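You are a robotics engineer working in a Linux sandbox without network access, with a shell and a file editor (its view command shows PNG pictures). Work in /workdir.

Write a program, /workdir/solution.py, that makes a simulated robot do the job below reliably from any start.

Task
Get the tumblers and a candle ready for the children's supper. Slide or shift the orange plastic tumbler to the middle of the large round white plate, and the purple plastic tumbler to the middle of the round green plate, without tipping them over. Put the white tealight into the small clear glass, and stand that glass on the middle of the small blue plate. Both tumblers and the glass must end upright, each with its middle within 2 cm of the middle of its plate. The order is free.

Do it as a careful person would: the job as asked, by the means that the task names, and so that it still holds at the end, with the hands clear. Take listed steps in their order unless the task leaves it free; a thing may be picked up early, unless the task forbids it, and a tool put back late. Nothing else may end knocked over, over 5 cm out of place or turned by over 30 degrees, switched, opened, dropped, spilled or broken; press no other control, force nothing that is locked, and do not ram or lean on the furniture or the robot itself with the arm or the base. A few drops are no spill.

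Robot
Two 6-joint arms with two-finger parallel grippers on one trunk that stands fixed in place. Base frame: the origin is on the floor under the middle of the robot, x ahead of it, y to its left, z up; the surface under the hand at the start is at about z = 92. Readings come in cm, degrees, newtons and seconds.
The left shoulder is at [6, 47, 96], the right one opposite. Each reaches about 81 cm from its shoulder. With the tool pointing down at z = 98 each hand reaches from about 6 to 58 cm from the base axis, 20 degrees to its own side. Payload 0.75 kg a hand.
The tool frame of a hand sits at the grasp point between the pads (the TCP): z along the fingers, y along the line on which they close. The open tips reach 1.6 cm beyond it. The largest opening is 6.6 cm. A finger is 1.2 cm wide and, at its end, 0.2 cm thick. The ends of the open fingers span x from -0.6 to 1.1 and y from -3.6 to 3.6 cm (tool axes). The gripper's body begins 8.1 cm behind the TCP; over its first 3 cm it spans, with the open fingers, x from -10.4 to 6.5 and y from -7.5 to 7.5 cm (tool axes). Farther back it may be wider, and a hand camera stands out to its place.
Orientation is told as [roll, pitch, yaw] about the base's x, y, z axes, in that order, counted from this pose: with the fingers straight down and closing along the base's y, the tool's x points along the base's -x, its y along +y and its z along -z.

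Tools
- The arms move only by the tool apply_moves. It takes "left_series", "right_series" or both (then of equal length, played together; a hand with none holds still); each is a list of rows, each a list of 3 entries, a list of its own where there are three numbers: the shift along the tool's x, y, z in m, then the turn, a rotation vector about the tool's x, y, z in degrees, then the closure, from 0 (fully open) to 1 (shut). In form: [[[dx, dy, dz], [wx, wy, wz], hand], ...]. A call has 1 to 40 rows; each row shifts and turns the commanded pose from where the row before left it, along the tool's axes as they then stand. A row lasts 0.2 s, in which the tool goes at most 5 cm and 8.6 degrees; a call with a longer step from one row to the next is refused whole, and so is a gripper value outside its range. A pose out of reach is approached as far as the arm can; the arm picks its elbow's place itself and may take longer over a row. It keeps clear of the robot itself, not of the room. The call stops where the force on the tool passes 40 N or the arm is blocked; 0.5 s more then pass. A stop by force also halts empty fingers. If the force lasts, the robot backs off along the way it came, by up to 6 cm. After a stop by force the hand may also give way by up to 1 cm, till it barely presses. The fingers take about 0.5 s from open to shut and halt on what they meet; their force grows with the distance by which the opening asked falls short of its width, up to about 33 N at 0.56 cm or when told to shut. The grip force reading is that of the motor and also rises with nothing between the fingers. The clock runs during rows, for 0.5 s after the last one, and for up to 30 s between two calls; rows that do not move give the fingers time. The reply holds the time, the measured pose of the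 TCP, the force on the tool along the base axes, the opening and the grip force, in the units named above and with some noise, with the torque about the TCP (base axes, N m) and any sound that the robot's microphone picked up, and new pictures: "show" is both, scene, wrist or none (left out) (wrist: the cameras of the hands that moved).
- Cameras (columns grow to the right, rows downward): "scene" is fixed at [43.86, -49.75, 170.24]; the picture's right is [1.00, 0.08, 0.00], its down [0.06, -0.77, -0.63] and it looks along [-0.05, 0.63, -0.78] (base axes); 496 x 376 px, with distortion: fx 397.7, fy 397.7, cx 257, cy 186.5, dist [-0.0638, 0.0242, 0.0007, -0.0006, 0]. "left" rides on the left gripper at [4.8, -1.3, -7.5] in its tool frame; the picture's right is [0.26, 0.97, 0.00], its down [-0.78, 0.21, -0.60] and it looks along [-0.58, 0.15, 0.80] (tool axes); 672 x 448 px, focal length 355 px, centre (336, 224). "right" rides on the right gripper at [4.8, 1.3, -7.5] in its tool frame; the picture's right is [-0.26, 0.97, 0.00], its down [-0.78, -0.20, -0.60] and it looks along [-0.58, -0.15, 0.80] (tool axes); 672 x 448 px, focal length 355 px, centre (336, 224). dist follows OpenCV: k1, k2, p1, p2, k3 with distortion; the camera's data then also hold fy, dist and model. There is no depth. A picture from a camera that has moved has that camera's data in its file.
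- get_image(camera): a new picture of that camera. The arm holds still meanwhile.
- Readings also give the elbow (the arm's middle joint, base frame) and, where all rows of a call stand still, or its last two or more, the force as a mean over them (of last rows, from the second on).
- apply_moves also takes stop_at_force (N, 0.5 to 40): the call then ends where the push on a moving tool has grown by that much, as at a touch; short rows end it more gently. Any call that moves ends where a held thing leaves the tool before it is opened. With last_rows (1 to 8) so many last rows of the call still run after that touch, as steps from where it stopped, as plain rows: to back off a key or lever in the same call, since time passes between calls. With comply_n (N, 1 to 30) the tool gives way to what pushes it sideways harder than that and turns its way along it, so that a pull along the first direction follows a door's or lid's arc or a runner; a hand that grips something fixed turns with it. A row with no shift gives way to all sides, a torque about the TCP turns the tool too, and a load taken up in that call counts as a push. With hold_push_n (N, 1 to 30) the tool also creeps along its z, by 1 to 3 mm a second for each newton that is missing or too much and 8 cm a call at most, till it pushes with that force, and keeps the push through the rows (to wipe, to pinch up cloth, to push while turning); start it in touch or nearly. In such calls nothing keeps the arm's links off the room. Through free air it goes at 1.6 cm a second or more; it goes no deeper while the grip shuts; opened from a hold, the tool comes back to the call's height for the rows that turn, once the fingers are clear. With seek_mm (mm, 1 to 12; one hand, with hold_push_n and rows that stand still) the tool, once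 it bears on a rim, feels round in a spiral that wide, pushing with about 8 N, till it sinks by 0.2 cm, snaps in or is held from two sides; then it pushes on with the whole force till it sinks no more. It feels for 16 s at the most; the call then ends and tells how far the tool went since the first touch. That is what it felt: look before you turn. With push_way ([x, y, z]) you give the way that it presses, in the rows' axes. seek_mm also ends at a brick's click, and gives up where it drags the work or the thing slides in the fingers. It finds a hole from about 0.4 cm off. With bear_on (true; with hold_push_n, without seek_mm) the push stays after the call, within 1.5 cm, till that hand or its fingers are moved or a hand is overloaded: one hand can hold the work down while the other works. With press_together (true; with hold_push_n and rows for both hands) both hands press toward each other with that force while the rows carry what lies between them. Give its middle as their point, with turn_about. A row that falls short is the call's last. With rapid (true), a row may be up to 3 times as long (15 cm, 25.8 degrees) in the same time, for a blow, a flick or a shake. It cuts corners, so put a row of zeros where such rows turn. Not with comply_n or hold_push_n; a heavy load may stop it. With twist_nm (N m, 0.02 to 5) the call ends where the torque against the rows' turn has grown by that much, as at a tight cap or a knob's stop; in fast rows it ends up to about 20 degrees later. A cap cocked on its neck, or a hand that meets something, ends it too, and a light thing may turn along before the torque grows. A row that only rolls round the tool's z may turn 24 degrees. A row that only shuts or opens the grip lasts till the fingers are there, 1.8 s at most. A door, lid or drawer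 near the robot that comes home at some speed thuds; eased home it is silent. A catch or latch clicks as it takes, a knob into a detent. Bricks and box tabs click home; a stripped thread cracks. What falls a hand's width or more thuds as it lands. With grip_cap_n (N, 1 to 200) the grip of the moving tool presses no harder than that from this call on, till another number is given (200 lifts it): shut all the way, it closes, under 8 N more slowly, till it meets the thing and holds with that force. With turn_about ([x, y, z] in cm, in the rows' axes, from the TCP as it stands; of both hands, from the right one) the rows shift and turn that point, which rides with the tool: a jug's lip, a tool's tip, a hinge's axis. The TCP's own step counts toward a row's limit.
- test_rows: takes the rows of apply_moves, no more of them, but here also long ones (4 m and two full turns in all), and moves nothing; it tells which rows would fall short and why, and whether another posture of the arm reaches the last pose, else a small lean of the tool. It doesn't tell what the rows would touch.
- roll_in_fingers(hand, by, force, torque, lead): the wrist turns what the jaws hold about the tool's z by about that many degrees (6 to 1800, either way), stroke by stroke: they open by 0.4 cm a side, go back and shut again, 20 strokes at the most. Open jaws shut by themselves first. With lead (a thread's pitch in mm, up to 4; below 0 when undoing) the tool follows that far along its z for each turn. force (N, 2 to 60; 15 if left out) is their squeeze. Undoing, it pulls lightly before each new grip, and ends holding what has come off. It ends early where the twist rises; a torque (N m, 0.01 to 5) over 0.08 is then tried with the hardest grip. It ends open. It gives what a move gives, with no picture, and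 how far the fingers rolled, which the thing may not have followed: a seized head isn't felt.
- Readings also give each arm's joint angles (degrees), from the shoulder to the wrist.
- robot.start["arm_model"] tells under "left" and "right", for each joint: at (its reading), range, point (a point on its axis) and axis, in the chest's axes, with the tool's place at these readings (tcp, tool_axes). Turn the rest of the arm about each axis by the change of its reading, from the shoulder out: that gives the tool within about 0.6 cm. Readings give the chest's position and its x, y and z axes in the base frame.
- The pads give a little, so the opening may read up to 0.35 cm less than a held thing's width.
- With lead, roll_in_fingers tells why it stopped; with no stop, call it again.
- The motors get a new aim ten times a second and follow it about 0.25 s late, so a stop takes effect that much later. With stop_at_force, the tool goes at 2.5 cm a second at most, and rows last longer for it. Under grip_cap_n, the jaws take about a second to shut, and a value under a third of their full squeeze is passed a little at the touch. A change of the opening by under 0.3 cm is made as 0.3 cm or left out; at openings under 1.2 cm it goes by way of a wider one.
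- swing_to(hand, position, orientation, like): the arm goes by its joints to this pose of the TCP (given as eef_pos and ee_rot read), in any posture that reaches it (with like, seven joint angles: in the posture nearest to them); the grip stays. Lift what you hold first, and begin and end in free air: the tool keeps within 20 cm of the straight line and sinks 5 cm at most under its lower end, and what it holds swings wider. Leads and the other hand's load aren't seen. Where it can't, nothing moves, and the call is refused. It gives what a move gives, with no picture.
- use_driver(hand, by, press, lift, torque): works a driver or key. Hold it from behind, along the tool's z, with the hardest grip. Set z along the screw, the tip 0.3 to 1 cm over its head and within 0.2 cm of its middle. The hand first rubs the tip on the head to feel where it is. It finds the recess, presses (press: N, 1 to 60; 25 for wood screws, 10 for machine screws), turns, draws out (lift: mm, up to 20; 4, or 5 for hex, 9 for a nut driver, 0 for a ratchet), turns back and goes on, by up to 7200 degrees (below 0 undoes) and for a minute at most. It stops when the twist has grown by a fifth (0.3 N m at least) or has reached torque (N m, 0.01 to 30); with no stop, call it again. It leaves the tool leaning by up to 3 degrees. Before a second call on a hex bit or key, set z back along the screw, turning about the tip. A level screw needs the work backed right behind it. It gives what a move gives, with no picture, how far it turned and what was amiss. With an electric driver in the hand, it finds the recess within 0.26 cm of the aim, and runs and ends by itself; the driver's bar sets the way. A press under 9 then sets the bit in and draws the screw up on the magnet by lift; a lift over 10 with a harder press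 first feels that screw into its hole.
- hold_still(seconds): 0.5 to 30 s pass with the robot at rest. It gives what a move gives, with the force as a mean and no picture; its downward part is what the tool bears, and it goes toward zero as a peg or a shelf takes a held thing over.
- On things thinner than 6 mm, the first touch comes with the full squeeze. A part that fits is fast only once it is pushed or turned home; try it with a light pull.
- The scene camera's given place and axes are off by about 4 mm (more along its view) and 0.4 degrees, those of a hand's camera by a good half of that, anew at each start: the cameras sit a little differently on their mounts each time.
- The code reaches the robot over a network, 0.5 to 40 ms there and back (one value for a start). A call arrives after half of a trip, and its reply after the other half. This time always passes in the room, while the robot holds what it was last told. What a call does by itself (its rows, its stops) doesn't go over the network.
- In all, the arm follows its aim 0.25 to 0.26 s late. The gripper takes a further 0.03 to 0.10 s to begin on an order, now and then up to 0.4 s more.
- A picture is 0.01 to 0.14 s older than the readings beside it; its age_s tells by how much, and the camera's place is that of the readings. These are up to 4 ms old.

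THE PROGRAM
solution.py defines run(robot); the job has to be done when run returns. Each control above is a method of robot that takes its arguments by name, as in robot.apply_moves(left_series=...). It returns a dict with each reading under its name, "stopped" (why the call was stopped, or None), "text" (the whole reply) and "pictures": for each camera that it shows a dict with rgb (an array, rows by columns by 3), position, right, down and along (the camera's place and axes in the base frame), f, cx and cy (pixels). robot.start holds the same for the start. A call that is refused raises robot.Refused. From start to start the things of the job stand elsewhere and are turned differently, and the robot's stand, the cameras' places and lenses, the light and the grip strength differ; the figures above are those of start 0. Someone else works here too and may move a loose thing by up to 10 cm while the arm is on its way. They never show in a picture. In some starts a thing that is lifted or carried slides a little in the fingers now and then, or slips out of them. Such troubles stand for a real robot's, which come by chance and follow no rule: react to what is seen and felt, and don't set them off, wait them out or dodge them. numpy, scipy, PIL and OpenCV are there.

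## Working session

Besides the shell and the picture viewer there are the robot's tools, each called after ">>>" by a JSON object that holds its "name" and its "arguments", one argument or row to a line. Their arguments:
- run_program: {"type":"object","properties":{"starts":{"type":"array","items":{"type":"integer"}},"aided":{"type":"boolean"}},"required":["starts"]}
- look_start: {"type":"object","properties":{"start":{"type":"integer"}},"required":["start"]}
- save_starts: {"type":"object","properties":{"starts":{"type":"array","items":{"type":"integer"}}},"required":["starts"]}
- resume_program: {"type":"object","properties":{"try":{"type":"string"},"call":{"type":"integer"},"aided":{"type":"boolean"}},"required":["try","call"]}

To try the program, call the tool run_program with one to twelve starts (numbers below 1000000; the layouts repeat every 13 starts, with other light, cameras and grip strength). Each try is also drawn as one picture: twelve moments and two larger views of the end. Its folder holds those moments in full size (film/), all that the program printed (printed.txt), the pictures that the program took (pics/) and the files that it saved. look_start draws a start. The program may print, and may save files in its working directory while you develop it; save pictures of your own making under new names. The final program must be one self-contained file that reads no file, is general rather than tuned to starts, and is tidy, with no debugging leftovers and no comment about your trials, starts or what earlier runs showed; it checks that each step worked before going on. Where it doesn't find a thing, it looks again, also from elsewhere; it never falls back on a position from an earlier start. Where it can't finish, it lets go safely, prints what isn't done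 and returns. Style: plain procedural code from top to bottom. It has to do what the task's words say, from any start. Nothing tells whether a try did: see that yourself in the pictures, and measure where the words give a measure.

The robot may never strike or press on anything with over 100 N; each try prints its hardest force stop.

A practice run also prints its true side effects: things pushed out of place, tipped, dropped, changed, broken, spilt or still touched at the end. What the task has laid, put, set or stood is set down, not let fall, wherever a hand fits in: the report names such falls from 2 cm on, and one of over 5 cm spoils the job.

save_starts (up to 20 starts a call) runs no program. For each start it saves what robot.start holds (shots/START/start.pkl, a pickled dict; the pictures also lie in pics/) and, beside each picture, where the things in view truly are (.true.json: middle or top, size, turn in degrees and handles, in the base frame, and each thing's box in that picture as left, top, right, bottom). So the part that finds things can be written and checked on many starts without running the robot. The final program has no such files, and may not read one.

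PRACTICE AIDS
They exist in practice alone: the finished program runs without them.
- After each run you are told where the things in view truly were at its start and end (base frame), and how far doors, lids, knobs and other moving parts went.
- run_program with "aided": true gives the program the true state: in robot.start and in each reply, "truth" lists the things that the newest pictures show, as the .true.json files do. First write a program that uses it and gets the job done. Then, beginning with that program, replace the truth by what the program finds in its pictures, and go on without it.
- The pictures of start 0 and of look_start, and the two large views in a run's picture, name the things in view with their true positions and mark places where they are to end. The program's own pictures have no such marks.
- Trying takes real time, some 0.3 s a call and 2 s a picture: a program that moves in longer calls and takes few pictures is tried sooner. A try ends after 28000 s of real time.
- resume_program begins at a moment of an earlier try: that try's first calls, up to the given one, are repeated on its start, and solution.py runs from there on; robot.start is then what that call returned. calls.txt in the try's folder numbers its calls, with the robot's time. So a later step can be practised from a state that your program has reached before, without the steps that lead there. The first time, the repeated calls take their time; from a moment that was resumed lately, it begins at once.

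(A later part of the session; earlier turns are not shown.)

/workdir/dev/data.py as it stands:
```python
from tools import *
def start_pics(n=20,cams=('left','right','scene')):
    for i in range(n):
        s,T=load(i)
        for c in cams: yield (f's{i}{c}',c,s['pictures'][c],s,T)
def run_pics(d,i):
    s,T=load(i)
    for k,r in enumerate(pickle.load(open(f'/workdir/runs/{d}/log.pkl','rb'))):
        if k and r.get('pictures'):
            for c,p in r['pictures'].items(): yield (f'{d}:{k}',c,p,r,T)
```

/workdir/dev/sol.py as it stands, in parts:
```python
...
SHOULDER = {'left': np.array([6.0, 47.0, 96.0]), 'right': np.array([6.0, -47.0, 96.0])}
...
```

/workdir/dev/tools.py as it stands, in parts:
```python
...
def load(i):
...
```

```bash
cd /workdir; sed -n 660,1000p dev/sol.py; cat dev/devsol.py; cat dev/wrap.py
```

```text
def follow(robot, world, hand, path, step):
    """Run a path. In a stretched arm the friction of two joints adds up to a force stop, so that goes on by one at a time."""
    if run_path(robot, world, hand, path, step):
        return True
    here = read_joints(world['now'], hand)
    if 'force' not in world['now']['stopped'] or here[2] > 55:
        return False
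    nearest = np.abs(np.array(path) - here).max(1).argmin()
    return run_path(robot, world, hand, staggered([here, *path[min(nearest + 1, len(path) - 1):]]), step, slack=True)


def is_at(world, hand, spot, within):
    """Whether the fingertips are at a spot: within so much along the closing axis, and twice that otherwise."""
    off = spot_of(world, hand) - spot
    return np.linalg.norm(about_z(-spot[3]) @ off[:3] / [2, 1, 2]) < within and abs(off[4]) < 5


def glide(robot, world, hand, spot, step=1.0, within=0.12):
    """Move to a nearby spot and correct what the soft joints leave over."""
    goal = joints_for(world, hand, spot)
    if joint_room(goal) < -2.5 or np.abs(goal - read_joints(world['now'], hand)).max() > 60:
        return False
    for _ in range(4):
        if is_at(world, hand, spot, within):
            break
        if not follow(robot, world, hand, [goal], step):
            return False
    return True


def travel(robot, world, hand, goal):
    """Rise, and swing over the things to a high pose."""
    start = raised(world, hand, read_joints(world['now'], hand))
    share = np.linspace(0, 1, 3 + int(np.abs(goal - start).max() / 20))
    for arch in range(0, 25, 4):
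        path = start + np.outer(share, goal - start) - np.outer(np.sin(np.pi * share), [0, arch, 0, 0, 0, 0])
        path[1:-1, 4] = np.minimum(path[1:-1, 4], steepest_wrist(path[1:-1, 5]))
        if min(clearance(world, hand, q) for q in path[1:-1]) > 3:
            break
    return follow(robot, world, hand, list(path), 3.5)


def park(robot, world, hand):
    """Take a hand out of the way, to its own side."""
    q = read_joints(world['now'], hand)
    goal = np.array([-4 * SIDE[hand], -24, 90, 0, 92, q[5]])
    if np.linalg.norm(forward(hand, q)[0] - forward(hand, goal)[0]) > 6:
        travel(robot, world, hand, goal)


def reach_over(robot, world, hand, goal):
    for other in set(SIDE) - {hand}:
        park(robot, world, other)
    return travel(robot, world, hand, goal)


def stay(robot, world, hand, count=1, **options):
    return send(robot, world, hand, [[[0, 0, 0], [0, 0, 0], world['closure'][hand]]] * count, **options)


def open_to(robot, world, hand, opening):
    closure = max(1 - opening / WIDEST, 0.0)
    if closure != world['closure'][hand]:
        world['closure'][hand] = closure
        stay(robot, world, hand, 2)


# ---------------------------------------------------------------- looking

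def look(robot, world, hand):
    stay(robot, world, hand, show='wrist')
    return observe(world, hand, world['now']['pictures'][hand])


def look_from_above(robot, world):
    """Clear the scene camera's view and use it."""
    for hand in SIDE:
        park(robot, world, hand)
    return observe(world, 'scene', robot.get_image(camera='scene')['pictures']['scene'])


def look_at(robot, world, xy, height, aside=0):
    """Bring a hand's camera over a place and look; aside picks another bearing."""
    options = []
    for hand, lean, bearing in itertools.product(SIDE, (20, 35, 50, 60), range(-120, 121, 15)):
        sight = attitude(bearing, lean) @ [-0.36, 0, 0.93]
        spot = np.r_[np.r_[xy, COUNTER] + sight * height / sight[2] + attitude(bearing, lean) @ (TIP - CAMERA), bearing, lean]
        q = joints_for(world, hand, spot)
        if joint_room(q) > 2 and clearance(world, hand, q) > 3:
            options.append((lean + 0.1 * np.abs(q - read_joints(world['now'], hand)).max(), hand, q))
    if not options:
        return set()
    _, hand, q = sorted(options, key=lambda option: option[0])[3 * aside % len(options)]
    reach_over(robot, world, hand, q)
    return look(robot, world, hand)


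def lose(world, name):
    world['known'].discard(name)
    expect(world, name, foot_of(world, name), 40, 0.3)


def locate(robot, world, name):
    """Make sure that a thing is on the map: look from above, round its last place, then all over the counter."""
    if name in world['known'] or name in look_from_above(robot, world):
        return True
    partner = {'white': 'orange', 'orange': 'white', 'green': 'purple', 'purple': 'green'}.get(name)
    last = foot_of(world, partner if partner in world['known'] else name)[:2].copy()
    elsewhere = sorted(itertools.product((36, 58), (-36, -18, 0, 18, 32)), key=lambda xy: np.linalg.norm(xy - last))
    for k, xy in enumerate([last, last, *elsewhere]):
        if name in look_at(robot, world, xy, 28 if k != 1 else 24, aside=k == 1):
            return True
    return False


# ---------------------------------------------------------------- the steps of a job

def holds(world, hand, name):
    return abs(world['now'][hand + '_opening'] - GRASP[name]['width']) < 0.7


def come_to(robot, world, hand, name, pick):
    """Bring the open fingers round a thing in stages, looking at each; fails if the thing is not where planned."""
    grasp, offset = GRASP[name], grasp_offset(name, pick[4])
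    if not reach_over(robot, world, hand, lookout(world, hand, name, pick)):
        return False
    open_to(robot, world, hand, grasp['before'])
    for share, within in ((None, None), (1.0, 0.3), (0.45, 0.1)):
        for _ in range(3):
            if share:
                spot = backed(spot_at(foot_of(world, name), offset, *pick[3:]), *np.multiply(grasp['off'], share))
                if not glide(robot, world, hand, spot, 1.2, within):
                    return False
            if name not in look(robot, world, hand):
                lose(world, name)
                return False
            spot = spot_at(foot_of(world, name), offset, *pick[3:])
            if np.linalg.norm(spot[:2] - pick[:2]) > 2.5 or not share and np.isinf(site_cost(world, hand, name, spot)):
                return False
            if not share or is_at(world, hand, backed(spot, *np.multiply(grasp['off'], share)), 1.5 * within):
                break
    return glide(robot, world, hand, spot, 0.6, 0.15)


def withdraw(robot, world, hand, name):
    """Open the fingers and draw them back from a thing; inside the glass they close again first."""
    open_to(robot, world, hand, GRASP[name]['after'])
    if name == 'tealight' and spot_of(world, hand)[2] > COUNTER + 5:
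        open_to(robot, world, hand, 3.0)
    glide(robot, world, hand, backed(spot_of(world, hand), *GRASP[name]['off']), 1.2, 0.6)


def track_load(world, hand, name, offset, doubt):
    """Expect a held thing, and the tealight in a held glass, where the hand has taken it."""
    spot = spot_of(world, hand)
    foot = spot[:3] - about_z(spot[3]) @ offset
    expect(world, name, foot, doubt, doubt)
    if name == 'glass':
        expect(world, 'tealight', foot + [0, 0, GLASS_FLOOR], 1.0, 1.0)


def measure_load(robot, world, hand, name, offset):
    """Look at the held thing; returns how it now sits in the fingers, and what was seen."""
    track_load(world, hand, name, offset, 0.7)
    seen = look(robot, world, hand)
    spot = spot_of(world, hand)
    return about_z(-spot[3]) @ (spot[:3] - foot_of(world, name)), seen


def carry(robot, world, hand, name, offset, lean, low):
    """Carry the held thing over its goal, following the goal if that has moved; returns the last offset and success."""
    for _ in range(4):
        here, route = np.r_[spot_of(world, hand)[:4], lean], None
        places = sites(world, hand, name, goal_of(world, name), offset, lean)
        for _, place in sorted(places, key=lambda site: site[0] + 0.02 * abs(wrapped(site[1][3] - here[3]))):
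            route = route or carry_route(world, hand, name, offset, here, place, low)
        if not route:
            return offset, False
        goal = goal_of(world, name)
        if not (glide(robot, world, hand, route[0][0], 1.2, 0.25) and holds(world, hand, name)
                and follow(robot, world, hand, [joints_for(world, hand, spot) for spot in route[0][1:]], 1.5)
                and holds(world, hand, name)):
            return offset, False
        offset, seen = measure_load(robot, world, hand, name, offset)
        if GOAL[name] not in seen:
            observe(world, 'scene', robot.get_image(camera='scene')['pictures']['scene'])
        if np.linalg.norm(goal_of(world, name) - goal) < 1.5:
            return offset, True
    return offset, False


def lower(robot, world, hand, name, offset, lean, foot):
    """Line the held thing up over a place and lower its foot there."""
    spot = spot_at(foot, offset, spot_of(world, hand)[3], lean)
    up, within, press = (1.8, 0.12, 0.0) if name == 'tealight' else (0.7, 0.25, 0.2)
    if glide(robot, world, hand, backed(spot, 0, up), 0.8, within) and holds(world, hand, name):
        follow(robot, world, hand, [joints_for(world, hand, backed(spot, 0, -press))], 0.3)


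def rest_level(world, name):
    """The height of what is under a thing that stands free."""
    xy = foot_of(world, name)[:2]
    if name == 'tealight' and np.linalg.norm(xy - foot_of(world, 'glass')[:2]) < 2:
        return foot_of(world, 'glass')[2] + GLASS_FLOOR
    return COUNTER + PLATE_FLOOR * any(np.linalg.norm(xy - foot_of(world, plate)[:2]) < SHAPE[plate][3] for plate in PLATES)


def let_go(robot, world, hand, name):
    """Release a thing, draw back, and look where it stands."""
    world['held'] = None
    for each in (name, 'tealight') if name == 'glass' else (name,):
        expect(world, each, np.r_[foot_of(world, each)[:2], rest_level(world, each)], 1.0, 0.1)
    withdraw(robot, world, hand, name)
    if name not in look(robot, world, hand):
        lose(world, name)


def move_thing(robot, world, name):
    """One attempt to take a thing and put it at its goal."""
    plan = plan_job(world, name)
    if plan is None:
        return
    hand, pick = plan
    if not come_to(robot, world, hand, name, pick):
        if spot_of(world, hand)[2] < COUNTER + 10:
            glide(robot, world, hand, backed(spot_of(world, hand), *GRASP[name]['off']), 1.0, 0.5)
        return
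    world['closure'][hand] = 1.0
    stay(robot, world, hand, 4, grip_cap_n=GRASP[name]['force'])
    if holds(world, hand, name):
        spot, home = spot_of(world, hand), foot_of(world, name).copy()
        world['held'] = name
        offset, arrived = carry(robot, world, hand, name, about_z(-spot[3]) @ (spot[:3] - home), spot[4], spot[2])
        if holds(world, hand, name):
            lower(robot, world, hand, name, offset, spot[4], goal_of(world, name) if arrived else home)
        track_load(world, hand, name, offset, 0.7)
    let_go(robot, world, hand, name)


def is_done(world, name, within):
    return ({name, GOAL[name]} <= world['known']
            and np.linalg.norm(foot_of(world, name)[:2] - foot_of(world, GOAL[name])[:2]) < within)


def finish(robot, world, name):
    """Work on one thing until it is seen at its goal."""
    for attempt in range(6):
        if not (locate(robot, world, name) and locate(robot, world, GOAL[name])):
            return False
        if is_done(world, name, 1.0 if attempt < 3 and name != 'tealight' else 1.5):
            return True
        move_thing(robot, world, name)
    return is_done(world, name, 1.7)


def run(robot):
    world = new_world(robot.start)
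    for camera in ('scene', 'left', 'right'):
        observe(world, camera, robot.start['pictures'][camera])
    for hand in SIDE:
        anchor(robot, world, hand)
    for name in TITLE:
        locate(robot, world, name)
    for name in GOAL:
        finish(robot, world, name)
    look_from_above(robot, world)
    for name in GOAL:
        if not is_done(world, name, 1.7):
            print(f'Not done: the {TITLE[name]} is not in its place.')
import sys
sys.path.insert(0,'/workdir/dev')
from wrap import run
import pickle,time,traceback,numpy as np
import sol
from sol import *
from tools import truth_of
np.set_printoptions(suppress=True,precision=2,linewidth=220)
LOG=[];T={};OUT=[];N=[0];SP=[]
def say(*a): OUT.append(f'[{N[0]}] '+' '.join(str(x) for x in a))
class Proxy:
    def __init__(s,r): s.r=r;s.start=r.start;s.Refused=r.Refused;truth_of(r.start.get('truth',[]),T)
    def __getattr__(s,n):
        def f(*a,**k):
            N[0]+=1
            t=time.time();r=getattr(s.r,n)(*a,**k);SP.append((time.time()-t,n,len(k.get('left_series',k.get('right_series',[]))),bool(r.get('pictures'))))
            if r.get('truth'): truth_of(r['truth'],T)
            if r.get('stopped'): say('STOPPED',n,r['stopped'])
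            extra=[l for l in r.get('text','').split('\n') if l and not l.startswith(('time','left_','right_','chest','left joints','right joints'))]
            if extra: say('text',extra)
            LOG.append(('call',N[0],n,k,{a:b for a,b in r.items() if a!='pictures'}))
            return r
        return f
def hook(name,post):
    f=getattr(sol,name)
    def g(*a,**k):
        r=f(*a,**k);post(r,*a,**k);return r
    setattr(sol,name,g)
last={}
def p_find(r,*a): last.clear();last.update(r)
def p_obs(r,w,c,p):
    import copy
    LOG.append(('obs',N[0],c,p,copy.deepcopy({k:v for k,v in w.items() if k!='now'}),{a:b for a,b in w['now'].items() if a!='pictures'},dict(T),dict(last)))
    s=' '.join(f"{n[:2]}{'' if n in r else '!'}({f['share']:.2f},{f['of_visible']:.2f})"+(str((foot_of(w,n)-np.r_[T[n][:2],92]).round(1).tolist()).replace(' ','') if n in T else str(foot_of(w,n).round(1).tolist()).replace(' ','')) for n,f in last.items())
    say('  obs',c,s, w['state'][SLOT[c]].round(1).tolist() if c!='scene' else '')
def p_glide(r,robot,w,h,spot,*a): 
    off=spot_of(w,h)-spot;say('  glide',r,spot.round(1),'off',np.r_[about_z(-spot[3])@off[:3],wrapped(off[3]),off[4]],'lead',(w['aim'][h]-read_joints(w['now'],h)).round(1),'op',w['now'][h+'_opening'],w['now'][h+'_gripper_force'])
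hook('find_things',p_find);hook('observe',p_obs);hook('glide',p_glide)
hook('plan_job',lambda r,w,n:say('PLAN',n,r and (r[0],r[1],joints_for(w,*r).round())))
hook('measure_load',lambda r,robot,w,h,n,o:say('  load',o,'->',r[0],n in r[1],'op',w['now'][h+'_opening'],w['now'][h+'_gripper_force']))
for nm in ('come_to','carry','lower','finish','locate','lose','travel','look_at','let_go'):
    hook(nm,lambda r,*a,nm=nm,**k:None if nm=='locate' and r else say(nm,[x for x in a if isinstance(x,str)],r,'t',next(x for x in a if isinstance(x,dict))['now']['time']))
def run(robot):
    t=time.time()
    try: sol.run(Proxy(robot))
    except Exception: say(traceback.format_exc());print(traceback.format_exc()[-600:])
    open('dbg.txt','w').write('\n'.join(OUT)+'\n')
    pickle.dump(LOG,open('log.pkl','wb'))
    print('real',round(time.time()-t),'pics',sum(x[3] for x in SP),round(sum(x[0] for x in SP if x[3])),'moves',round(sum(x[0] for x in SP if not x[3])),'plans',[l.split()[2][:3] for l in OUT if 'PLAN' in l],'stops',sum('STOPPED' in l for l in OUT))
```

```bash
cd /workdir; ls; ls dev runs* 2>/dev/null | head -80; cat dev/t8.py dev/t9.py dev/res.py dev/tools.py
```

```text
dev
pics
runs
shots
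solution.py
start0
dev:
__pycache__
calls.py
collect.py
data.py
devsol.py
fing.py
fing2.py
fitfr.py
kin.py
m.png
m2.png
marks.py
maxf.py
moved.py
obs.pkl
obs2.pkl
replay.py
res.py
show.py
sol.py
sol_v1.py
t1.py
t2.py
t3.py
t4.py
t5.py
t6.py
t7.py
t8.py
t9.out
t9.py
tau.py
tau2.py
tools.py
tr.py
vis.py
wrap.py

runs:
002_start0
003_start16
003_start3
004_start0
005_start3
006_start3
007_start0
007_start2
007_start3
008_start0
008_start1
008_start4
008_start5
008_start6
008_start7
009_start5
010_start5
011_start5
012_start5
013_start5
from data import *
import sol,time,sys
from sol import *
np.set_printoptions(suppress=True,precision=1,linewidth=220)
for i,sh in [(i,0) for i in range(13)]+[(2,1),(2,1.7),(10,1.5),(0,1.5)]:
    s,T=load(i);w=new_world(s)
    for n in SHAPE: w['state'][SLOT[n][:2]]=T[n][:2];w['known'].add(n)
    w["state"][6:8]=-sh*np.array([.8,-.6]);w["state"][15:17]=-sh*np.array([.8,.6])
    for n in GOAL:
        t=time.time();p=plan_job(w,n)
        if p is None: print(i,n,'NONE');continue
        h,pick=p;off=grasp_offset(n,pick[4]);pl=sites(w,h,n,goal_of(w,n),off,pick[4]);route=None
        for c,place in sorted(pl,key=lambda s:s[0]+.02*abs(wrapped(s[1][3]-pick[3]))):
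            route=carry_route(w,h,n,off,pick,place,pick[2])
            if route: break
        print(i,n[:3],h[0],f'{time.time()-t:.1f}s',pick[3:],place[3],'cost',round(site_cost(w,h,n,pick),1),round(c,1),'lift',route[1],joints_for(w,h,pick).round(),joints_for(w,h,place).round())
        w['state'][SLOT[n][:2]]=goal_of(w,n)[:2]
# planner on disturbed layouts
from tools import *
import sol,time,sys
from sol import *
np.set_printoptions(suppress=True,precision=1,linewidth=220)
rng=np.random.default_rng(int(sys.argv[1]))
for trial in range(int(sys.argv[2])):
    i=trial%13;s,T=load(i);w=new_world(s)
    for n in SHAPE: w['state'][SLOT[n][:2]]=T[n][:2];w['known'].add(n)
    for n in ('orange','purple'): w['state'][SLOT[n][:2]]=goal_of(w,n)[:2]
    m=('tealight','glass')[trial//13%2]
    while True:
        a=rng.uniform(0,7);xy=T[m][:2]+rng.uniform(3,10)*np.array([np.cos(a),np.sin(a)])
        if xy[0]>29 and all(np.linalg.norm(xy-foot_of(w,o)[:2])>SHAPE[o][3]+SHAPE[m][3]+1 for o in SHAPE if o!=m): break
    w['state'][SLOT[m][:2]]=xy;out=[]
    desc=f"{i} {m} te{foot_of(w,'tealight')[:2]} gl{foot_of(w,'glass')[:2]}"
    for n in ('tealight','glass'):
        p=plan_job(w,n);out.append('NONE' if p is None else f'{p[0][0]}{p[1][3:]} {site_cost(w,p[0],n,p[1]):.1f}')
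        w['state'][SLOT[n][:2]]=goal_of(w,n)[:2]
    print(desc,out,flush=True)
import pickle,glob,traceback,numpy as np
import sol,wrap
from wrap import *
def restore(robot,run,call):
    L=pickle.load(open(glob.glob(f'/workdir/runs/{run}*/log.pkl')[0],'rb'))
    e=[e for e in L if e[0]=='obs' and e[1]<=call][-1]
    w=e[4];w['now']=robot.start;T.update(e[6]);N[0]=call
    fresh=getattr(sol,'WORLD_EXTRA',{})
    for k,v in fresh.items(): w.setdefault(k,v)
    return w
def harness(robot,run,call,body):
    t=time.time();p=Proxy(robot)
    try: body(p,restore(robot,run,call))
    except Exception: say(traceback.format_exc());print(traceback.format_exc()[-600:])
    open('dbg.txt','w').write('\n'.join(OUT)+'\n');pickle.dump(LOG,open('log.pkl','wb'))
    print('real',round(time.time()-t),[l[:90] for l in OUT if 'STOPPED' in l])
import pickle,json,glob,numpy as np,cv2
from scipy.spatial.transform import Rotation as Rot
NAMES={'orange beaker':'orange','purple beaker':'purple','tealight':'tealight','juice glass':'glass','side plate4':'blue','side plate':'blue','green plate':'green','dirty plate':'green','dinner plate':'white','plate5':'white','blue beaker':'spare'}
def truth_of(things,T=None):
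    T={} if T is None else T
    for t in things:
        n=NAMES.get(t['name'])
        if n: T[n]=np.array(t.get('centre',t.get('top')),float)
    return T
def load(i):
    s=pickle.load(open(f'/workdir/shots/{i}/start.pkl','rb'))
    T={}
    for j in range(i%13,400,13):
      for f in glob.glob(f'/workdir/shots/{j}/pics/*.true.json'): truth_of(json.load(open(f))['things'],T)
    if 'white' not in T: T['white']=T['orange']+[0,4.5,-3.7]
    if 'green' not in T: T['green']=T['purple']+[0,-3.3,-3.7]
    if 'spare' not in T: T['spare']=np.array([T['white'][0]+22,T['white'][1]-2,96.3])
    return s,T
def cam(p):
    R=np.array([p['right'],p['down'],p['along']],float).T
    u,_,v=np.linalg.svd(R)
    return np.array(p['position'],float),u@v
def proj(p,X,c=None):
    o,R=c or cam(p)
    q=(X-o)@R
    z=np.maximum(q[...,2],1e-3)
    x,y=q[...,0]/z,q[...,1]/z
    if 'dist' in p:
        k1,k2,p1,p2,k3=p['dist'];r2=x*x+y*y;k=1+k1*r2+k2*r2*r2+k3*r2**3
        x,y=x*k+2*p1*x*y+p2*(r2+2*x*x),y*k+p1*(r2+2*y*y)+2*p2*x*y
    return np.stack([x*p['f']+p['cx'],y*p.get('fy',p['f'])+p['cy']],-1)
def ring(c,r,z,n=72):
    a=np.linspace(0,2*np.pi,n,endpoint=False)
    return np.stack([c[0]+r*np.cos(a),c[1]+r*np.sin(a),z+0*a],-1)
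def circles(T):
    C=[]
    for n,c in T.items():
        if n in('orange','purple','spare'): C+=[(n,c,3.5,c[2]+4.25),(n,c,2.7,c[2]-4.25)]
        elif n=='glass': C+=[(n,c,3,c[2]+4),(n,c,2.5,c[2]-4)]
        elif n=='tealight': C+=[(n,c,1.9,c[2]+.75)]
        else: C+=[(n,c,{'white':11.5,'green':10,'blue':8.8}[n],94.2)]
    return C
def overlay(p,T,c=None,k=1):
    im=cv2.resize(p['rgb'],None,fx=k,fy=k,interpolation=cv2.INTER_CUBIC)
    for n,cc,r,z in circles(T):
        for u in proj(p,ring(cc,r,z),c):
            if np.abs(u).max()<2000: cv2.circle(im,tuple(int(round(v)) for v in (u*k-.5)),1,(255,255,0),-1)
    return im
def mosaic(ims,nc,f='/workdir/dev/m.png'):
    H=max(i.shape[0] for i in ims);W=max(i.shape[1] for i in ims)
    ims=[np.pad(i,((0,H-i.shape[0]),(0,W-i.shape[1]),(0,0))) for i in ims]
    while len(ims)%nc: ims.append(ims[0]*0)
    cv2.imwrite(f,np.vstack([np.hstack(ims[r:r+nc]) for r in range(0,len(ims),nc)])[...,::-1])
```

View /workdir/start0/pics/000_scene.png

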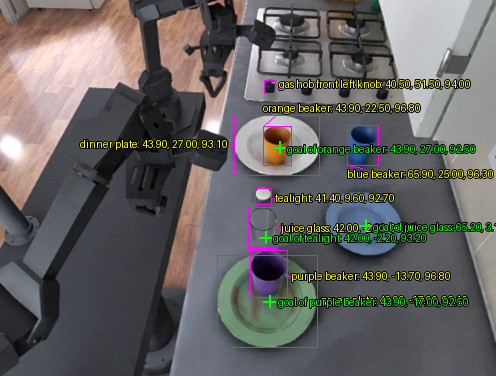

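```bash
cd /workdir/dev; cat > t10.py <<'E'
from tools import *
import sol
np.set_printoptions(suppress=True,precision=1,linewidth=220)
for i in range(13):
    s,T=load(i)
    d=lambda n:[round(np.linalg.norm(T[n][:2]-sol.SHOULDER[h][:2]),1) for h in('left','right')]
    print(i,*[f'{n[:3]}{T[n][:2]}' for n in ('white','green','spare','tealight','glass','blue')],'gl',d('glass'),'bl',d('blue'))
E
python t10.py; cat tr.py moved.py; python t8.py 2>&1 | grep -E ' (gla|tea) |NONE'
```

```text
0 whi[43.9 27. ] gre[ 43.9 -17. ] spa[65.9 25. ] tea[41.4  9.6] gla[42.  -2.2] blu[65.2  3.1] gl [np.float64(61.0), np.float64(57.5)] bl [np.float64(73.7), np.float64(77.6)]
1 whi[42.   4.2] gre[ 42.  -39.8] spa[64.   2.2] tea[ 39.6 -11.9] gla[ 30.2 -22.1] blu[ 66.6 -24.1] gl [np.float64(73.2), np.float64(34.7)] bl [np.float64(93.4), np.float64(64.8)]
2 whi[42.  21.8] gre[ 42.  -22.2] spa[64.  19.8] tea[27.9 -5. ] gla[45.7  4.4] blu[68.9 -5.3] gl [np.float64(58.2), np.float64(64.9)] bl [np.float64(81.8), np.float64(75.5)]
3 whi[42.  14.7] gre[ 42.  -29.3] spa[64.  12.7] tea[ 29.9 -12.9] gla[ 45.5 -12.4] blu[65.9 -6.9] gl [np.float64(71.3), np.float64(52.5)] bl [np.float64(80.6), np.float64(72.1)]
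4 whi[42.  30.3] gre[ 42.  -13.7] spa[64.  28.3] tea[38.1 15.4] gla[29.9  8.3] blu[65.  10.2] gl [np.float64(45.5), np.float64(60.2)] bl [np.float64(69.5), np.float64(82.2)]
5 whi[42.  32.8] gre[ 42.  -11.2] spa[64.  30.8] tea[27.1  8.2] gla[44.4 13.2] blu[66.1 14.5] gl [np.float64(51.2), np.float64(71.4)] bl [np.float64(68.3), np.float64(86.0)]
6 whi[42.  26.7] gre[ 42.  -17.3] spa[64.  24.7] tea[28.4  7.6] gla[28.3 -0.5] blu[57.4  3.5] gl [np.float64(52.5), np.float64(51.6)] bl [np.float64(67.3), np.float64(72.1)]
7 whi[42.   2.9] gre[ 42.  -41.1] spa[64.   0.9] tea[ 29.3 -15.3] gla[ 43.9 -23.5] blu[ 57.7 -20.3] gl [np.float64(80.0), np.float64(44.6)] bl [np.float64(84.9), np.float64(58.2)]
8 whi[38.7  2. ] gre[ 38.7 -42. ] spa[60.7  0. ] tea[ 27.3 -22.4] gla[ 39.4 -24.9] blu[ 55.6 -21.7] gl [np.float64(79.3), np.float64(40.0)] bl [np.float64(84.7), np.float64(55.7)]
9 whi[42.   3.8] gre[ 42.  -40.2] spa[64.   1.8] tea[ 34.6 -15.9] gla[ 39.3 -24. ] blu[ 57.4 -18.5] gl [np.float64(78.4), np.float64(40.5)] bl [np.float64(83.3), np.float64(58.8)]
10 whi[42.  12.4] gre[ 42.  -31.6] spa[64.  10.4] tea[ 33.2 -10.5] gla[ 42.5 -15.8] blu[67.8 -5.8] gl [np.float64(72.6), np.float64(48.0)] bl [np.float64(81.3), np.float64(74.3)]
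11 whi[47.   6.2] gre[ 47.  -37.8] spa[69.   4.2] tea[ 34.4 -15.2] gla[ 41.3 -17.5] blu[ 61.  -15.8] gl [np.float64(73.5), np.float64(46.0)] bl [np.float64(83.5), np.float64(63.2)]
12 whi[41.9  7. ] gre[ 41.9 -37. ] spa[63.9  5. ] tea[33.9 -8.8] gla[ 32.3 -16.5] blu[ 66.5 -17.2] gl [np.float64(68.7), np.float64(40.3)] bl [np.float64(88.2), np.float64(67.4)]
import sys,glob,pickle,numpy as np
run=sorted(glob.glob('/workdir/runs/'+sys.argv[1]+'*'))[0];name=sys.argv[2]
for e in pickle.load(open(run+'/log.pkl','rb')):
    if e[0]=='call' and e[2]!='get_image' and (len(sys.argv)<4 or int(sys.argv[3])<=e[1]<=int(sys.argv[4])):
        k,r=e[3],e[4];h='left' if 'left_series' in k or k.get('hand')=='left' else 'right'
        print(e[1],r['time'],r[h+'_eef_pos'],r[h+'_opening'],r[h+'_gripper_force'],[(t['centre'],t['tilt'],t['yaw']) for t in r.get('truth',[]) if t['name'] in name.split(',')],(r['stopped'] or '')[:50])
import sys,glob,pickle,numpy as np
from tools import *
# list true displacements of things that were not in the hand
for run in sorted(sum([glob.glob('/workdir/runs/'+a+'*') for a in sys.argv[1:]],[])):
    L=pickle.load(open(run+'/log.pkl','rb'));T={};out=[];held=0
    for e in L:
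        if e[0]=='obs' and e[1]==0: T=dict(e[6])
        if e[0]=='call' and e[4].get('truth'):
            r=e[4];now=max(r.get('left_gripper_force',0),r.get('right_gripper_force',0))>3
            for n,c in truth_of(r['truth']).items():
                if n in T and np.linalg.norm(c[:2]-T[n][:2])>0.7 and not now and not held: out.append((e[1],n,(c-T[n]).round(1).tolist()))
                T[n]=c
            held=now
    print(run[-12:],out)
0 tea l 1.8s [130. -22.] 130.0 cost 3.1 1.6 lift 3.2 [-46.  30.  78.  -2.  50.   5.] [-54.  50.  31.   2.  77.  -4.]
0 gla l 1.6s [-60.  50.] -50.0 cost 1.2 1.7 lift 3.2 [ -52.   34.   77.  -18.   21. -158.] [ -33.   67.   16.  -18.   49. -157.]
1 tea r 3.6s [-130.    0.] -130.0 cost 2.5 1.1 lift 3.2 [46. 39. 60.  0. 80. -4.] [46. 10. 89.  0. 81. -4.]
1 gla r 1.6s [20. 45.] 10.0 cost 1.4 1.2 lift 3.2 [  63.   -8.  126.  -51.   38. -103.] [  24.   43.   58.  -17.   36. -157.]
2 tea l 2.5s [120. -15.] 130.0 cost 2.9 1.5 lift 3.2 [-68.  45.  53.   2.  68.  -8.] [-47.  50.  30.  -1.  85.   3.]
2 gla r 1.4s [60. 54.] 40.0 cost 1.9 2.0 lift 3.2 [ 50.  40.  68.  25.  20. 150.] [ 32.  69.  15.  10.  41. 167.]
3 tea r 2.6s [-130.   -8.] -130.0 cost 2.7 1.1 lift 3.2 [55. 21. 89. -1. 62.  6.] [41. 41. 45.  1. 86. -9.]
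3 gla r 1.5s [20. 50.] 20.0 cost 1.3 1.2 lift 3.2 [  50.   21.   95.  -54.   28. -109.] [  38.   61.   28.  -19.   44. -154.]
4 tea l 2.8s [120.   0.] 120.0 cost 2.6 1.1 lift 3.2 [-45.  32.  72.   0.  76.  15.] [-58.  31.  60.   0.  89.   2.]
4 gla l 1.5s [-40.  45.] -20.0 cost 1.3 1.2 lift 3.2 [-67.  10. 108.  43.  28. 121.] [-35.  55.  36.  15.  46. 159.]
5 tea l 3.3s [120.   0.] 120.0 cost 2.5 1.2 lift 3.2 [-61.  31.  74.   0.  75.  -1.] [-41.  45.  37.   0.  98.  19.]
5 gla l 1.5s [-30.  45.] -20.0 cost 1.2 1.4 lift 3.2 [-46.  18.  97.  29.  24. 142.] [-31.  51.  43.  11.  42. 164.]
6 tea l 2.1s [120.  -8.] 120.0 cost 2.7 1.1 lift 3.2 [-60.  27.  80.   0.  65.  -0.] [-65.  41.  45.   1.  86.  -5.]
6 gla l 1.7s [-50.  45.] -30.0 cost 1.2 1.2 lift 3.2 [-71.  21.  93.  33.  27. 135.] [-43.  49.  47.  14.  40. 160.]
7 tea r 3.5s [-130.    0.] -130.0 cost 2.5 1.2 lift 3.2 [54. 22. 87.  0. 71.  4.] [ 32.  29.  63.   0.  88. -18.]
7 gla r 1.4s [20. 45.] 20.0 cost 1.3 1.2 lift 3.2 [  38.    7.  111.  -34.   22. -135.] [  30.   30.   79.  -15.   27. -160.]
8 tea r 2.9s [-130.    0.] -130.0 cost 2.5 1.2 lift 3.2 [ 49.  10. 103.   0.  67.  -1.] [ 34.  20.  76.   0.  84. -16.]
8 gla r 1.1s [20. 45.] 20.0 cost 1.3 1.2 lift 3.2 [  41.   -1.  119.  -39.   24. -128.] [  30.   25.   86.  -16.   25. -159.]
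9 tea r 2.3s [-140.    0.] -140.0 cost 2.6 1.1 lift 3.2 [47. 27. 80.  0. 73.  7.] [35. 21. 75.  0. 84. -5.]
9 gla r 1.3s [20. 45.] 20.0 cost 1.3 1.2 lift 3.2 [  43.   -0.  118.  -41.   25. -125.] [  32.   31.   77.  -18.   29. -156.]
10 tea r 2.2s [-130.    0.] -130.0 cost 2.5 1.1 lift 3.2 [53. 33. 70.  0. 76.  3.] [41. 37. 51.  0. 92. -9.]
10 gla r 1.2s [20. 54.] 20.0 cost 1.6 1.5 lift 3.2 [ 51.  14. 108. -72.  26. -90.] [  38.   67.   19.  -21.   44. -154.]
11 tea r 1.6s [-180.    0.] -180.0 cost 2.9 1.4 lift 3.2 [48. 28. 79.  0. 73. 48.] [40. 32. 59.  0. 89. 40.]
11 gla r 1.6s [20. 45.] 20.0 cost 1.3 1.2 lift 3.2 [  49.   11.  106.  -44.   29. -118.] [  32.   39.   63.  -16.   34. -158.]
12 tea r 2.2s [-130.    0.] -130.0 cost 2.5 1.1 lift 3.2 [54. 37. 65.  0. 79.  4.] [49. 21. 75.  0. 84. -1.]
12 gla r 1.4s [60. 45.] 60.0 cost 1.3 1.4 lift 3.2 [ 43.  -1. 119.  34.  22. 136.] [ 18.  57.  32.  34.  59. 128.]
2 tea l 1.6s [120. -15.] 120.0 cost 2.9 1.8 lift 3.2 [-67.  47.  49.   2.  69.  -8.] [-46.  55.  21.  -4.  89.  14.]
2 gla r 1.1s [110.  60.] 40.0 cost 4.3 2.6 lift 3.2 [ 37.  68.  20.  59.  76. 100.] [ 32.  70.  17.  13.  35. 165.]
2 tea l 1.9s [120. -22.] 120.0 cost 3.1 1.2 lift 3.2 [-67.  43.  58.   3.  58.  -8.] [-45.  48.  36.  -6.  75.  16.]
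2 gla r 1.0s [30. 60.] 30.0 cost 3.9 6.6 lift 3.2 [  60.   46.   63.  -61.   29. -107.] [  35.   71.   15.   -8.   32. -171.]
10 tea r 2.8s [-130.    0.] -130.0 cost 2.5 1.1 lift 3.2 [53. 36. 66.  0. 78.  3.] [ 40.  41.  45.   0.  94. -10.]
10 gla r 1.2s [20. 57.] 20.0 cost 2.1 2.6 lift 3.2 [ 51.  16. 107. -81.  26. -81.] [  38.   70.   14.  -24.   41. -152.]
0 tea l 1.5s [130. -22.] 130.0 cost 3.1 1.5 lift 3.2 [-46.  33.  74.  -2.  51.   5.] [-54.  57.  19.   1.  82.  -4.]
0 gla l 1.3s [-30.  54.] -30.0 cost 1.6 2.0 lift 3.2 [-62.  39.  71.  52.  32. 112.] [-38.  69.  15.  10.  43. 168.]
```

```bash
cd /workdir/dev; cp sol.py sol_v2.py; cat > op.py <<'E'
import sys,glob,pickle,numpy as np
for run in sorted(sum([glob.glob('/workdir/runs/'+a+'*') for a in sys.argv[1:]],[])):
    L=pickle.load(open(run+'/log.pkl','rb'));cur=[];out=[]
    for e in L:
        if e[0]=='call' and e[2]=='apply_moves':
            k,r=e[3],e[4];h='left' if 'left_series' in k else 'right'
            if k[h+'_series'][-1][2]==1.0: cur.append(r[h+'_opening'])
            elif cur: out.append(cur);cur=[]
    print(run[-11:],*[' '.join(f'{v:.2f}' for v in c)+' |' for c in out])
E
python op.py 008 01
```

```text
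/008_start0 5.68 5.68 5.68 5.68 5.68 5.68 | 5.68 5.68 5.68 5.68 5.68 5.68 | 3.69 3.67 3.67 3.67 3.67 3.67 3.67 3.67 3.67 | 5.68 5.68 5.68 5.63 5.63 5.63 5.63 |
/008_start1 5.76 5.76 5.76 5.76 5.76 5.76 5.76 | 5.82 5.82 5.82 5.82 5.82 5.82 | 3.67 3.67 3.67 3.67 3.67 3.67 3.67 | 5.66 5.59 5.59 5.59 5.59 5.59 5.59 |
/008_start4 5.57 5.57 5.57 5.57 5.57 5.57 | 5.76 5.76 5.76 5.76 5.76 5.76 5.76 | 3.69 3.69 3.67 3.67 3.67 3.65 | 5.62 5.62 5.62 5.62 5.62 5.62 5.62 |
/008_start5 5.80 5.80 5.80 5.80 5.80 5.80 | 5.85 5.85 5.85 5.85 5.85 5.85 5.85 5.83 | 3.64 3.64 3.64 3.64 3.64 3.64 3.64 3.64 3.64 3.64 | 5.71 5.71 2.75 |
/008_start6 5.62 5.62 5.62 5.62 5.62 5.62 | 5.66 5.66 5.66 5.66 5.66 5.66 | 3.67 3.67 3.67 3.67 3.67 3.67 3.67 3.67 3.67 | 5.66 5.66 5.66 5.66 5.66 5.66 5.66 |
/008_start7 5.84 5.84 5.84 5.84 5.84 5.84 5.84 5.84 | 5.84 5.84 5.84 5.84 5.84 5.84 | 3.65 3.65 3.61 3.61 3.61 3.61 3.61 | 5.69 5.69 5.69 5.61 5.61 5.61 5.61 |
/010_start5 5.36 5.36 5.36 5.36 5.36 5.36 5.36 |
/011_start5
/012_start5 5.67 5.67 5.67 5.62 5.62 5.62 | 5.63 5.63 5.63 5.63 5.63 5.63 | 5.63 5.63 5.63 5.63 5.63 5.63 | 5.63 5.63 5.63 5.63 5.63 5.62 |
/013_start5 5.36 5.36 5.36 5.36 5.36 5.36 | 5.35 5.35 5.35 5.35 5.35 5.35 | 5.35 5.35 5.35 5.65 5.20 5.20 5.20 5.20 |
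```

```bash
cd /workdir/dev; python tr.py 013 'juice glass' | tail -22; tail -20 ../runs/013_start5/dbg.txt | cut -c1-250; python tr.py 008_start5 'juice glass' 66 80
```

```text
84 137.9 [43.95, 14.29, 99.33] 5.36 14.3 [([44.4, 13.2, 99.7], 2, -101.0)] 
85 138.8 [44.01, 14.09, 100.52] 5.36 15.4 [([44.4, 13.0, 100.9], 1, -101.0)] 
86 140.7 [44.21, 14.31, 96.72] 5.36 14.4 [([44.5, 13.1, 97.1], 1, -101.0)] 
87 141.6 [44.12, 14.35, 96.12] 5.36 14.4 [([44.4, 13.1, 96.5], 1, -101.0)] 
88 142.8 [44.03, 14.2, 95.65] 5.36 14.4 [([44.3, 13.0, 96.0], 0, -102.0)] 
89 143.7 [44.01, 14.13, 95.54] 6.55 0.1 [([44.4, 13.0, 96.0], 0, -102.0)] 
90 145.6 [44.06, 14.13, 95.51] 5.35 14.5 [([44.4, 12.9, 96.0], 0, -102.0)] 
91 147.3 [43.88, 13.87, 99.5] 5.35 14.7 [([44.3, 12.7, 100.0], 1, -102.0)] 
92 148.2 [43.8, 13.9, 100.3] 5.35 14.9 [([44.2, 12.8, 100.8], 0, -102.0)] 
93 150.2 [44.01, 14.16, 96.74] 5.35 14.4 [([44.3, 13.0, 97.3], 1, -102.0)] 
94 150.9 [44.12, 14.23, 96.06] 5.35 14.6 [([44.4, 13.0, 96.6], 0, -101.0)] 
95 152.0 [44.22, 14.12, 95.49] 5.35 14.8 [([44.5, 12.9, 96.0], 0, -102.0)] 
96 153.1 [44.2, 14.11, 95.46] 6.61 0.2 [([44.5, 12.9, 96.0], 0, -102.0)] 
97 155.2 [44.17, 14.08, 95.41] 5.35 14.7 [([44.5, 12.8, 96.0], 0, -102.0)] 
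98 157.0 [43.95, 13.76, 99.44] 5.35 14.7 [([44.4, 12.6, 100.0], 1, -102.0)] 
99 157.9 [44.18, 14.04, 100.26] 5.35 15.2 [([44.6, 12.9, 100.9], 0, -101.0)] 
100 159.8 [44.59, 13.74, 98.73] 5.65 15.8 [([44.8, 12.5, 96.4], 11, -107.0)] 
101 161.8 [43.89, 14.08, 95.08] 5.2 13.4 [([44.4, 12.8, 96.0], 0, -107.0)] 
102 162.9 [43.85, 14.21, 95.08] 5.2 12.4 [([44.4, 12.9, 96.0], 1, -107.0)] 
103 164.1 [44.09, 14.03, 95.41] 5.2 13.4 [([44.6, 12.7, 96.4], 1, -107.0)] 
104 165.0 [44.08, 14.03, 95.21] 5.2 12.1 [([44.6, 12.7, 96.2], 1, -107.0)] 
105 166.1 [44.07, 14.03, 95.21] 6.61 0.2 [([44.7, 12.7, 96.0], 0, -107.0)] 
[71] PLAN glass ('left', array([ 45.67,  12.46,  94.7 , -30.  ,  40.  ]), array([-44.,  21.,  95.,  18.,  27., 147.]))
[72] travel ['left'] True t 121.7
[73]   obs left wh(0.28,1.00)[0.5,-0.4,-0.1] gr(0.61,1.00)[0.8,-0.6,-0.1] pu(0.47,1.00)[0.7,-0.6,0.6] gl(1.00,1.00)[0.7,-0.4,0.1] te(0.83,0.83)[0.5,-0.3,1.1] [-0.6, -0.1, -0.0, 3.3, -0.7, 3.1, 0.3, -1.0, -0.2]
[74]   glide True [ 42.   14.6  99.7 -30.   40. ] off [0.15 0.04 0.45 0.14 0.51] lead [ 0.1  0.  -0.8  0.4 -0.1 -0.5] op 6.55 0.1
[75]   obs left gl(0.67,1.00)[0.7,-0.4,0.1] te(0.72,0.72)[0.5,-0.2,1.2] [-0.6, -0.1, 0.0, 3.3, -0.7, 3.1, 0.3, -1.0, -0.2]
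[79]   glide True [ 44.   13.4  97.  -30.   40. ] off [ 0.01 -0.07 -0.17 -0.35 -0.21] lead [-0.1 -1.8 -1.   0.1 -0.1 -0.1] op 6.55 0.1
[80]   obs left gl(0.64,1.00)[0.7,-0.4,0.1] te(1.00,1.00)[0.5,-0.3,1.1] [-0.6, -0.1, -0.0, 3.3, -0.4, 3.1, 0.3, -1.0, -0.1]
[82]   glide True [ 45.6  12.5  94.7 -30.   40. ] off [0.08 0.03 0.17 0.2  0.27] lead [ 0.2  0.  -0.9 -0.5 -0.3  0.2] op 6.55 0.0
[82] come_to ['left', 'glass'] True t 134.1
[85]   glide True [ 45.7  12.4  99.5 -29.7  40. ] off [0.   0.02 0.16 0.05 0.29] lead [ 0.3 -2.5 -0.9 -0.5 -0.7  0.5] op 5.36 15.4
[87]   glide True [ 45.7  12.4  95.2 -29.7  40. ] off [-0.03  0.09  0.04 -0.04  0.38] lead [-0.3 -0.2 -0.4 -0.3 -0.   0.4] op 5.36 14.4
[92]   glide True [ 45.7  12.2  99.4 -29.9  40.1] off [-0.08 -0.14  0.02 -0.19 -0.4 ] lead [ 0.1 -2.5 -1.1  0.4  0.1 -0.3] op 5.35 14.9
[94]   glide True [ 45.7  12.2  95.1 -29.9  40.1] off [0.   0.11 0.1  0.33 0.27] lead [ 0.  -0.1 -0.3  0.5 -0.6 -0.5] op 5.35 14.6
[99]   glide True [ 45.7  12.1  99.3 -29.8  40.5] off [ 0.04  0.21  0.11  0.57 -0.2 ] lead [ 0.  -2.5 -0.7  0.1 -0.4 -0.1] op 5.35 15.2
[103]   glide True [ 45.7  12.1  95.  -29.8  40.5] off [-0.03 -0.01 -0.48 -0.2  -0.58] lead [-0.  -1.6 -0.8  0.6 -0.5 -0.8] op 5.2 13.4
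66 108.1 [44.59, 13.22, 101.77] 3.06 0.0 [([44.4, 13.2, 96.0], 0, -101.0)] 
67 109.6 [44.38, 13.36, 106.41] 3.06 0.0 [([44.4, 13.2, 96.0], 0, -101.0)] 
68 110.4 [44.37, 13.39, 106.44] 3.06 0.0 [([44.4, 13.2, 96.0], 0, -101.0)] 
69 118.3 [39.84, 17.05, 106.57] 3.06 0.0 [([44.4, 13.2, 96.0], 0, -101.0)] 
70 119.4 [39.79, 17.01, 106.53] 6.55 0.1 [([44.4, 13.2, 96.0], 0, -101.0)] 
71 120.1 [39.78, 17.02, 106.53] 6.55 0.0 [([44.4, 13.2, 96.0], 0, -101.0)] 
72 122.6 [39.78, 16.68, 103.21] 6.55 0.0 [([44.4, 13.2, 96.0], 0, -101.0)] 
73 123.3 [39.78, 16.68, 103.13] 6.55 0.1 [([44.4, 13.2, 96.0], 0, -101.0)] 
74 125.6 [42.14, 15.44, 100.39] 6.55 0.0 [([44.4, 13.2, 96.0], 0, -101.0)] 
75 126.3 [42.21, 15.35, 100.39] 6.55 0.0 [([44.4, 13.2, 96.0], 0, -101.0)] 
76 128.4 [43.94, 14.58, 98.21] 6.55 0.1 [([44.4, 13.2, 96.0], 0, -101.0)] 
77 130.1 [44.14, 14.57, 98.27] 5.71 17.6 [([44.5, 13.2, 96.0], 0, -101.0)] 
78 131.7 [43.99, 14.46, 100.76] 5.71 17.8 [([44.4, 13.3, 98.5], 1, -101.0)] 
79 133.6 [44.21, 14.34, 102.52] 2.75 0.0 [([50.3, 8.3, 94.7], 87, -131.0)] stopped in row 2 (left hand): the held thing left 
80 134.7 [44.22, 14.35, 102.52] 6.61 0.1 [([50.2, 8.2, 94.7], 87, -130.0)] 
```

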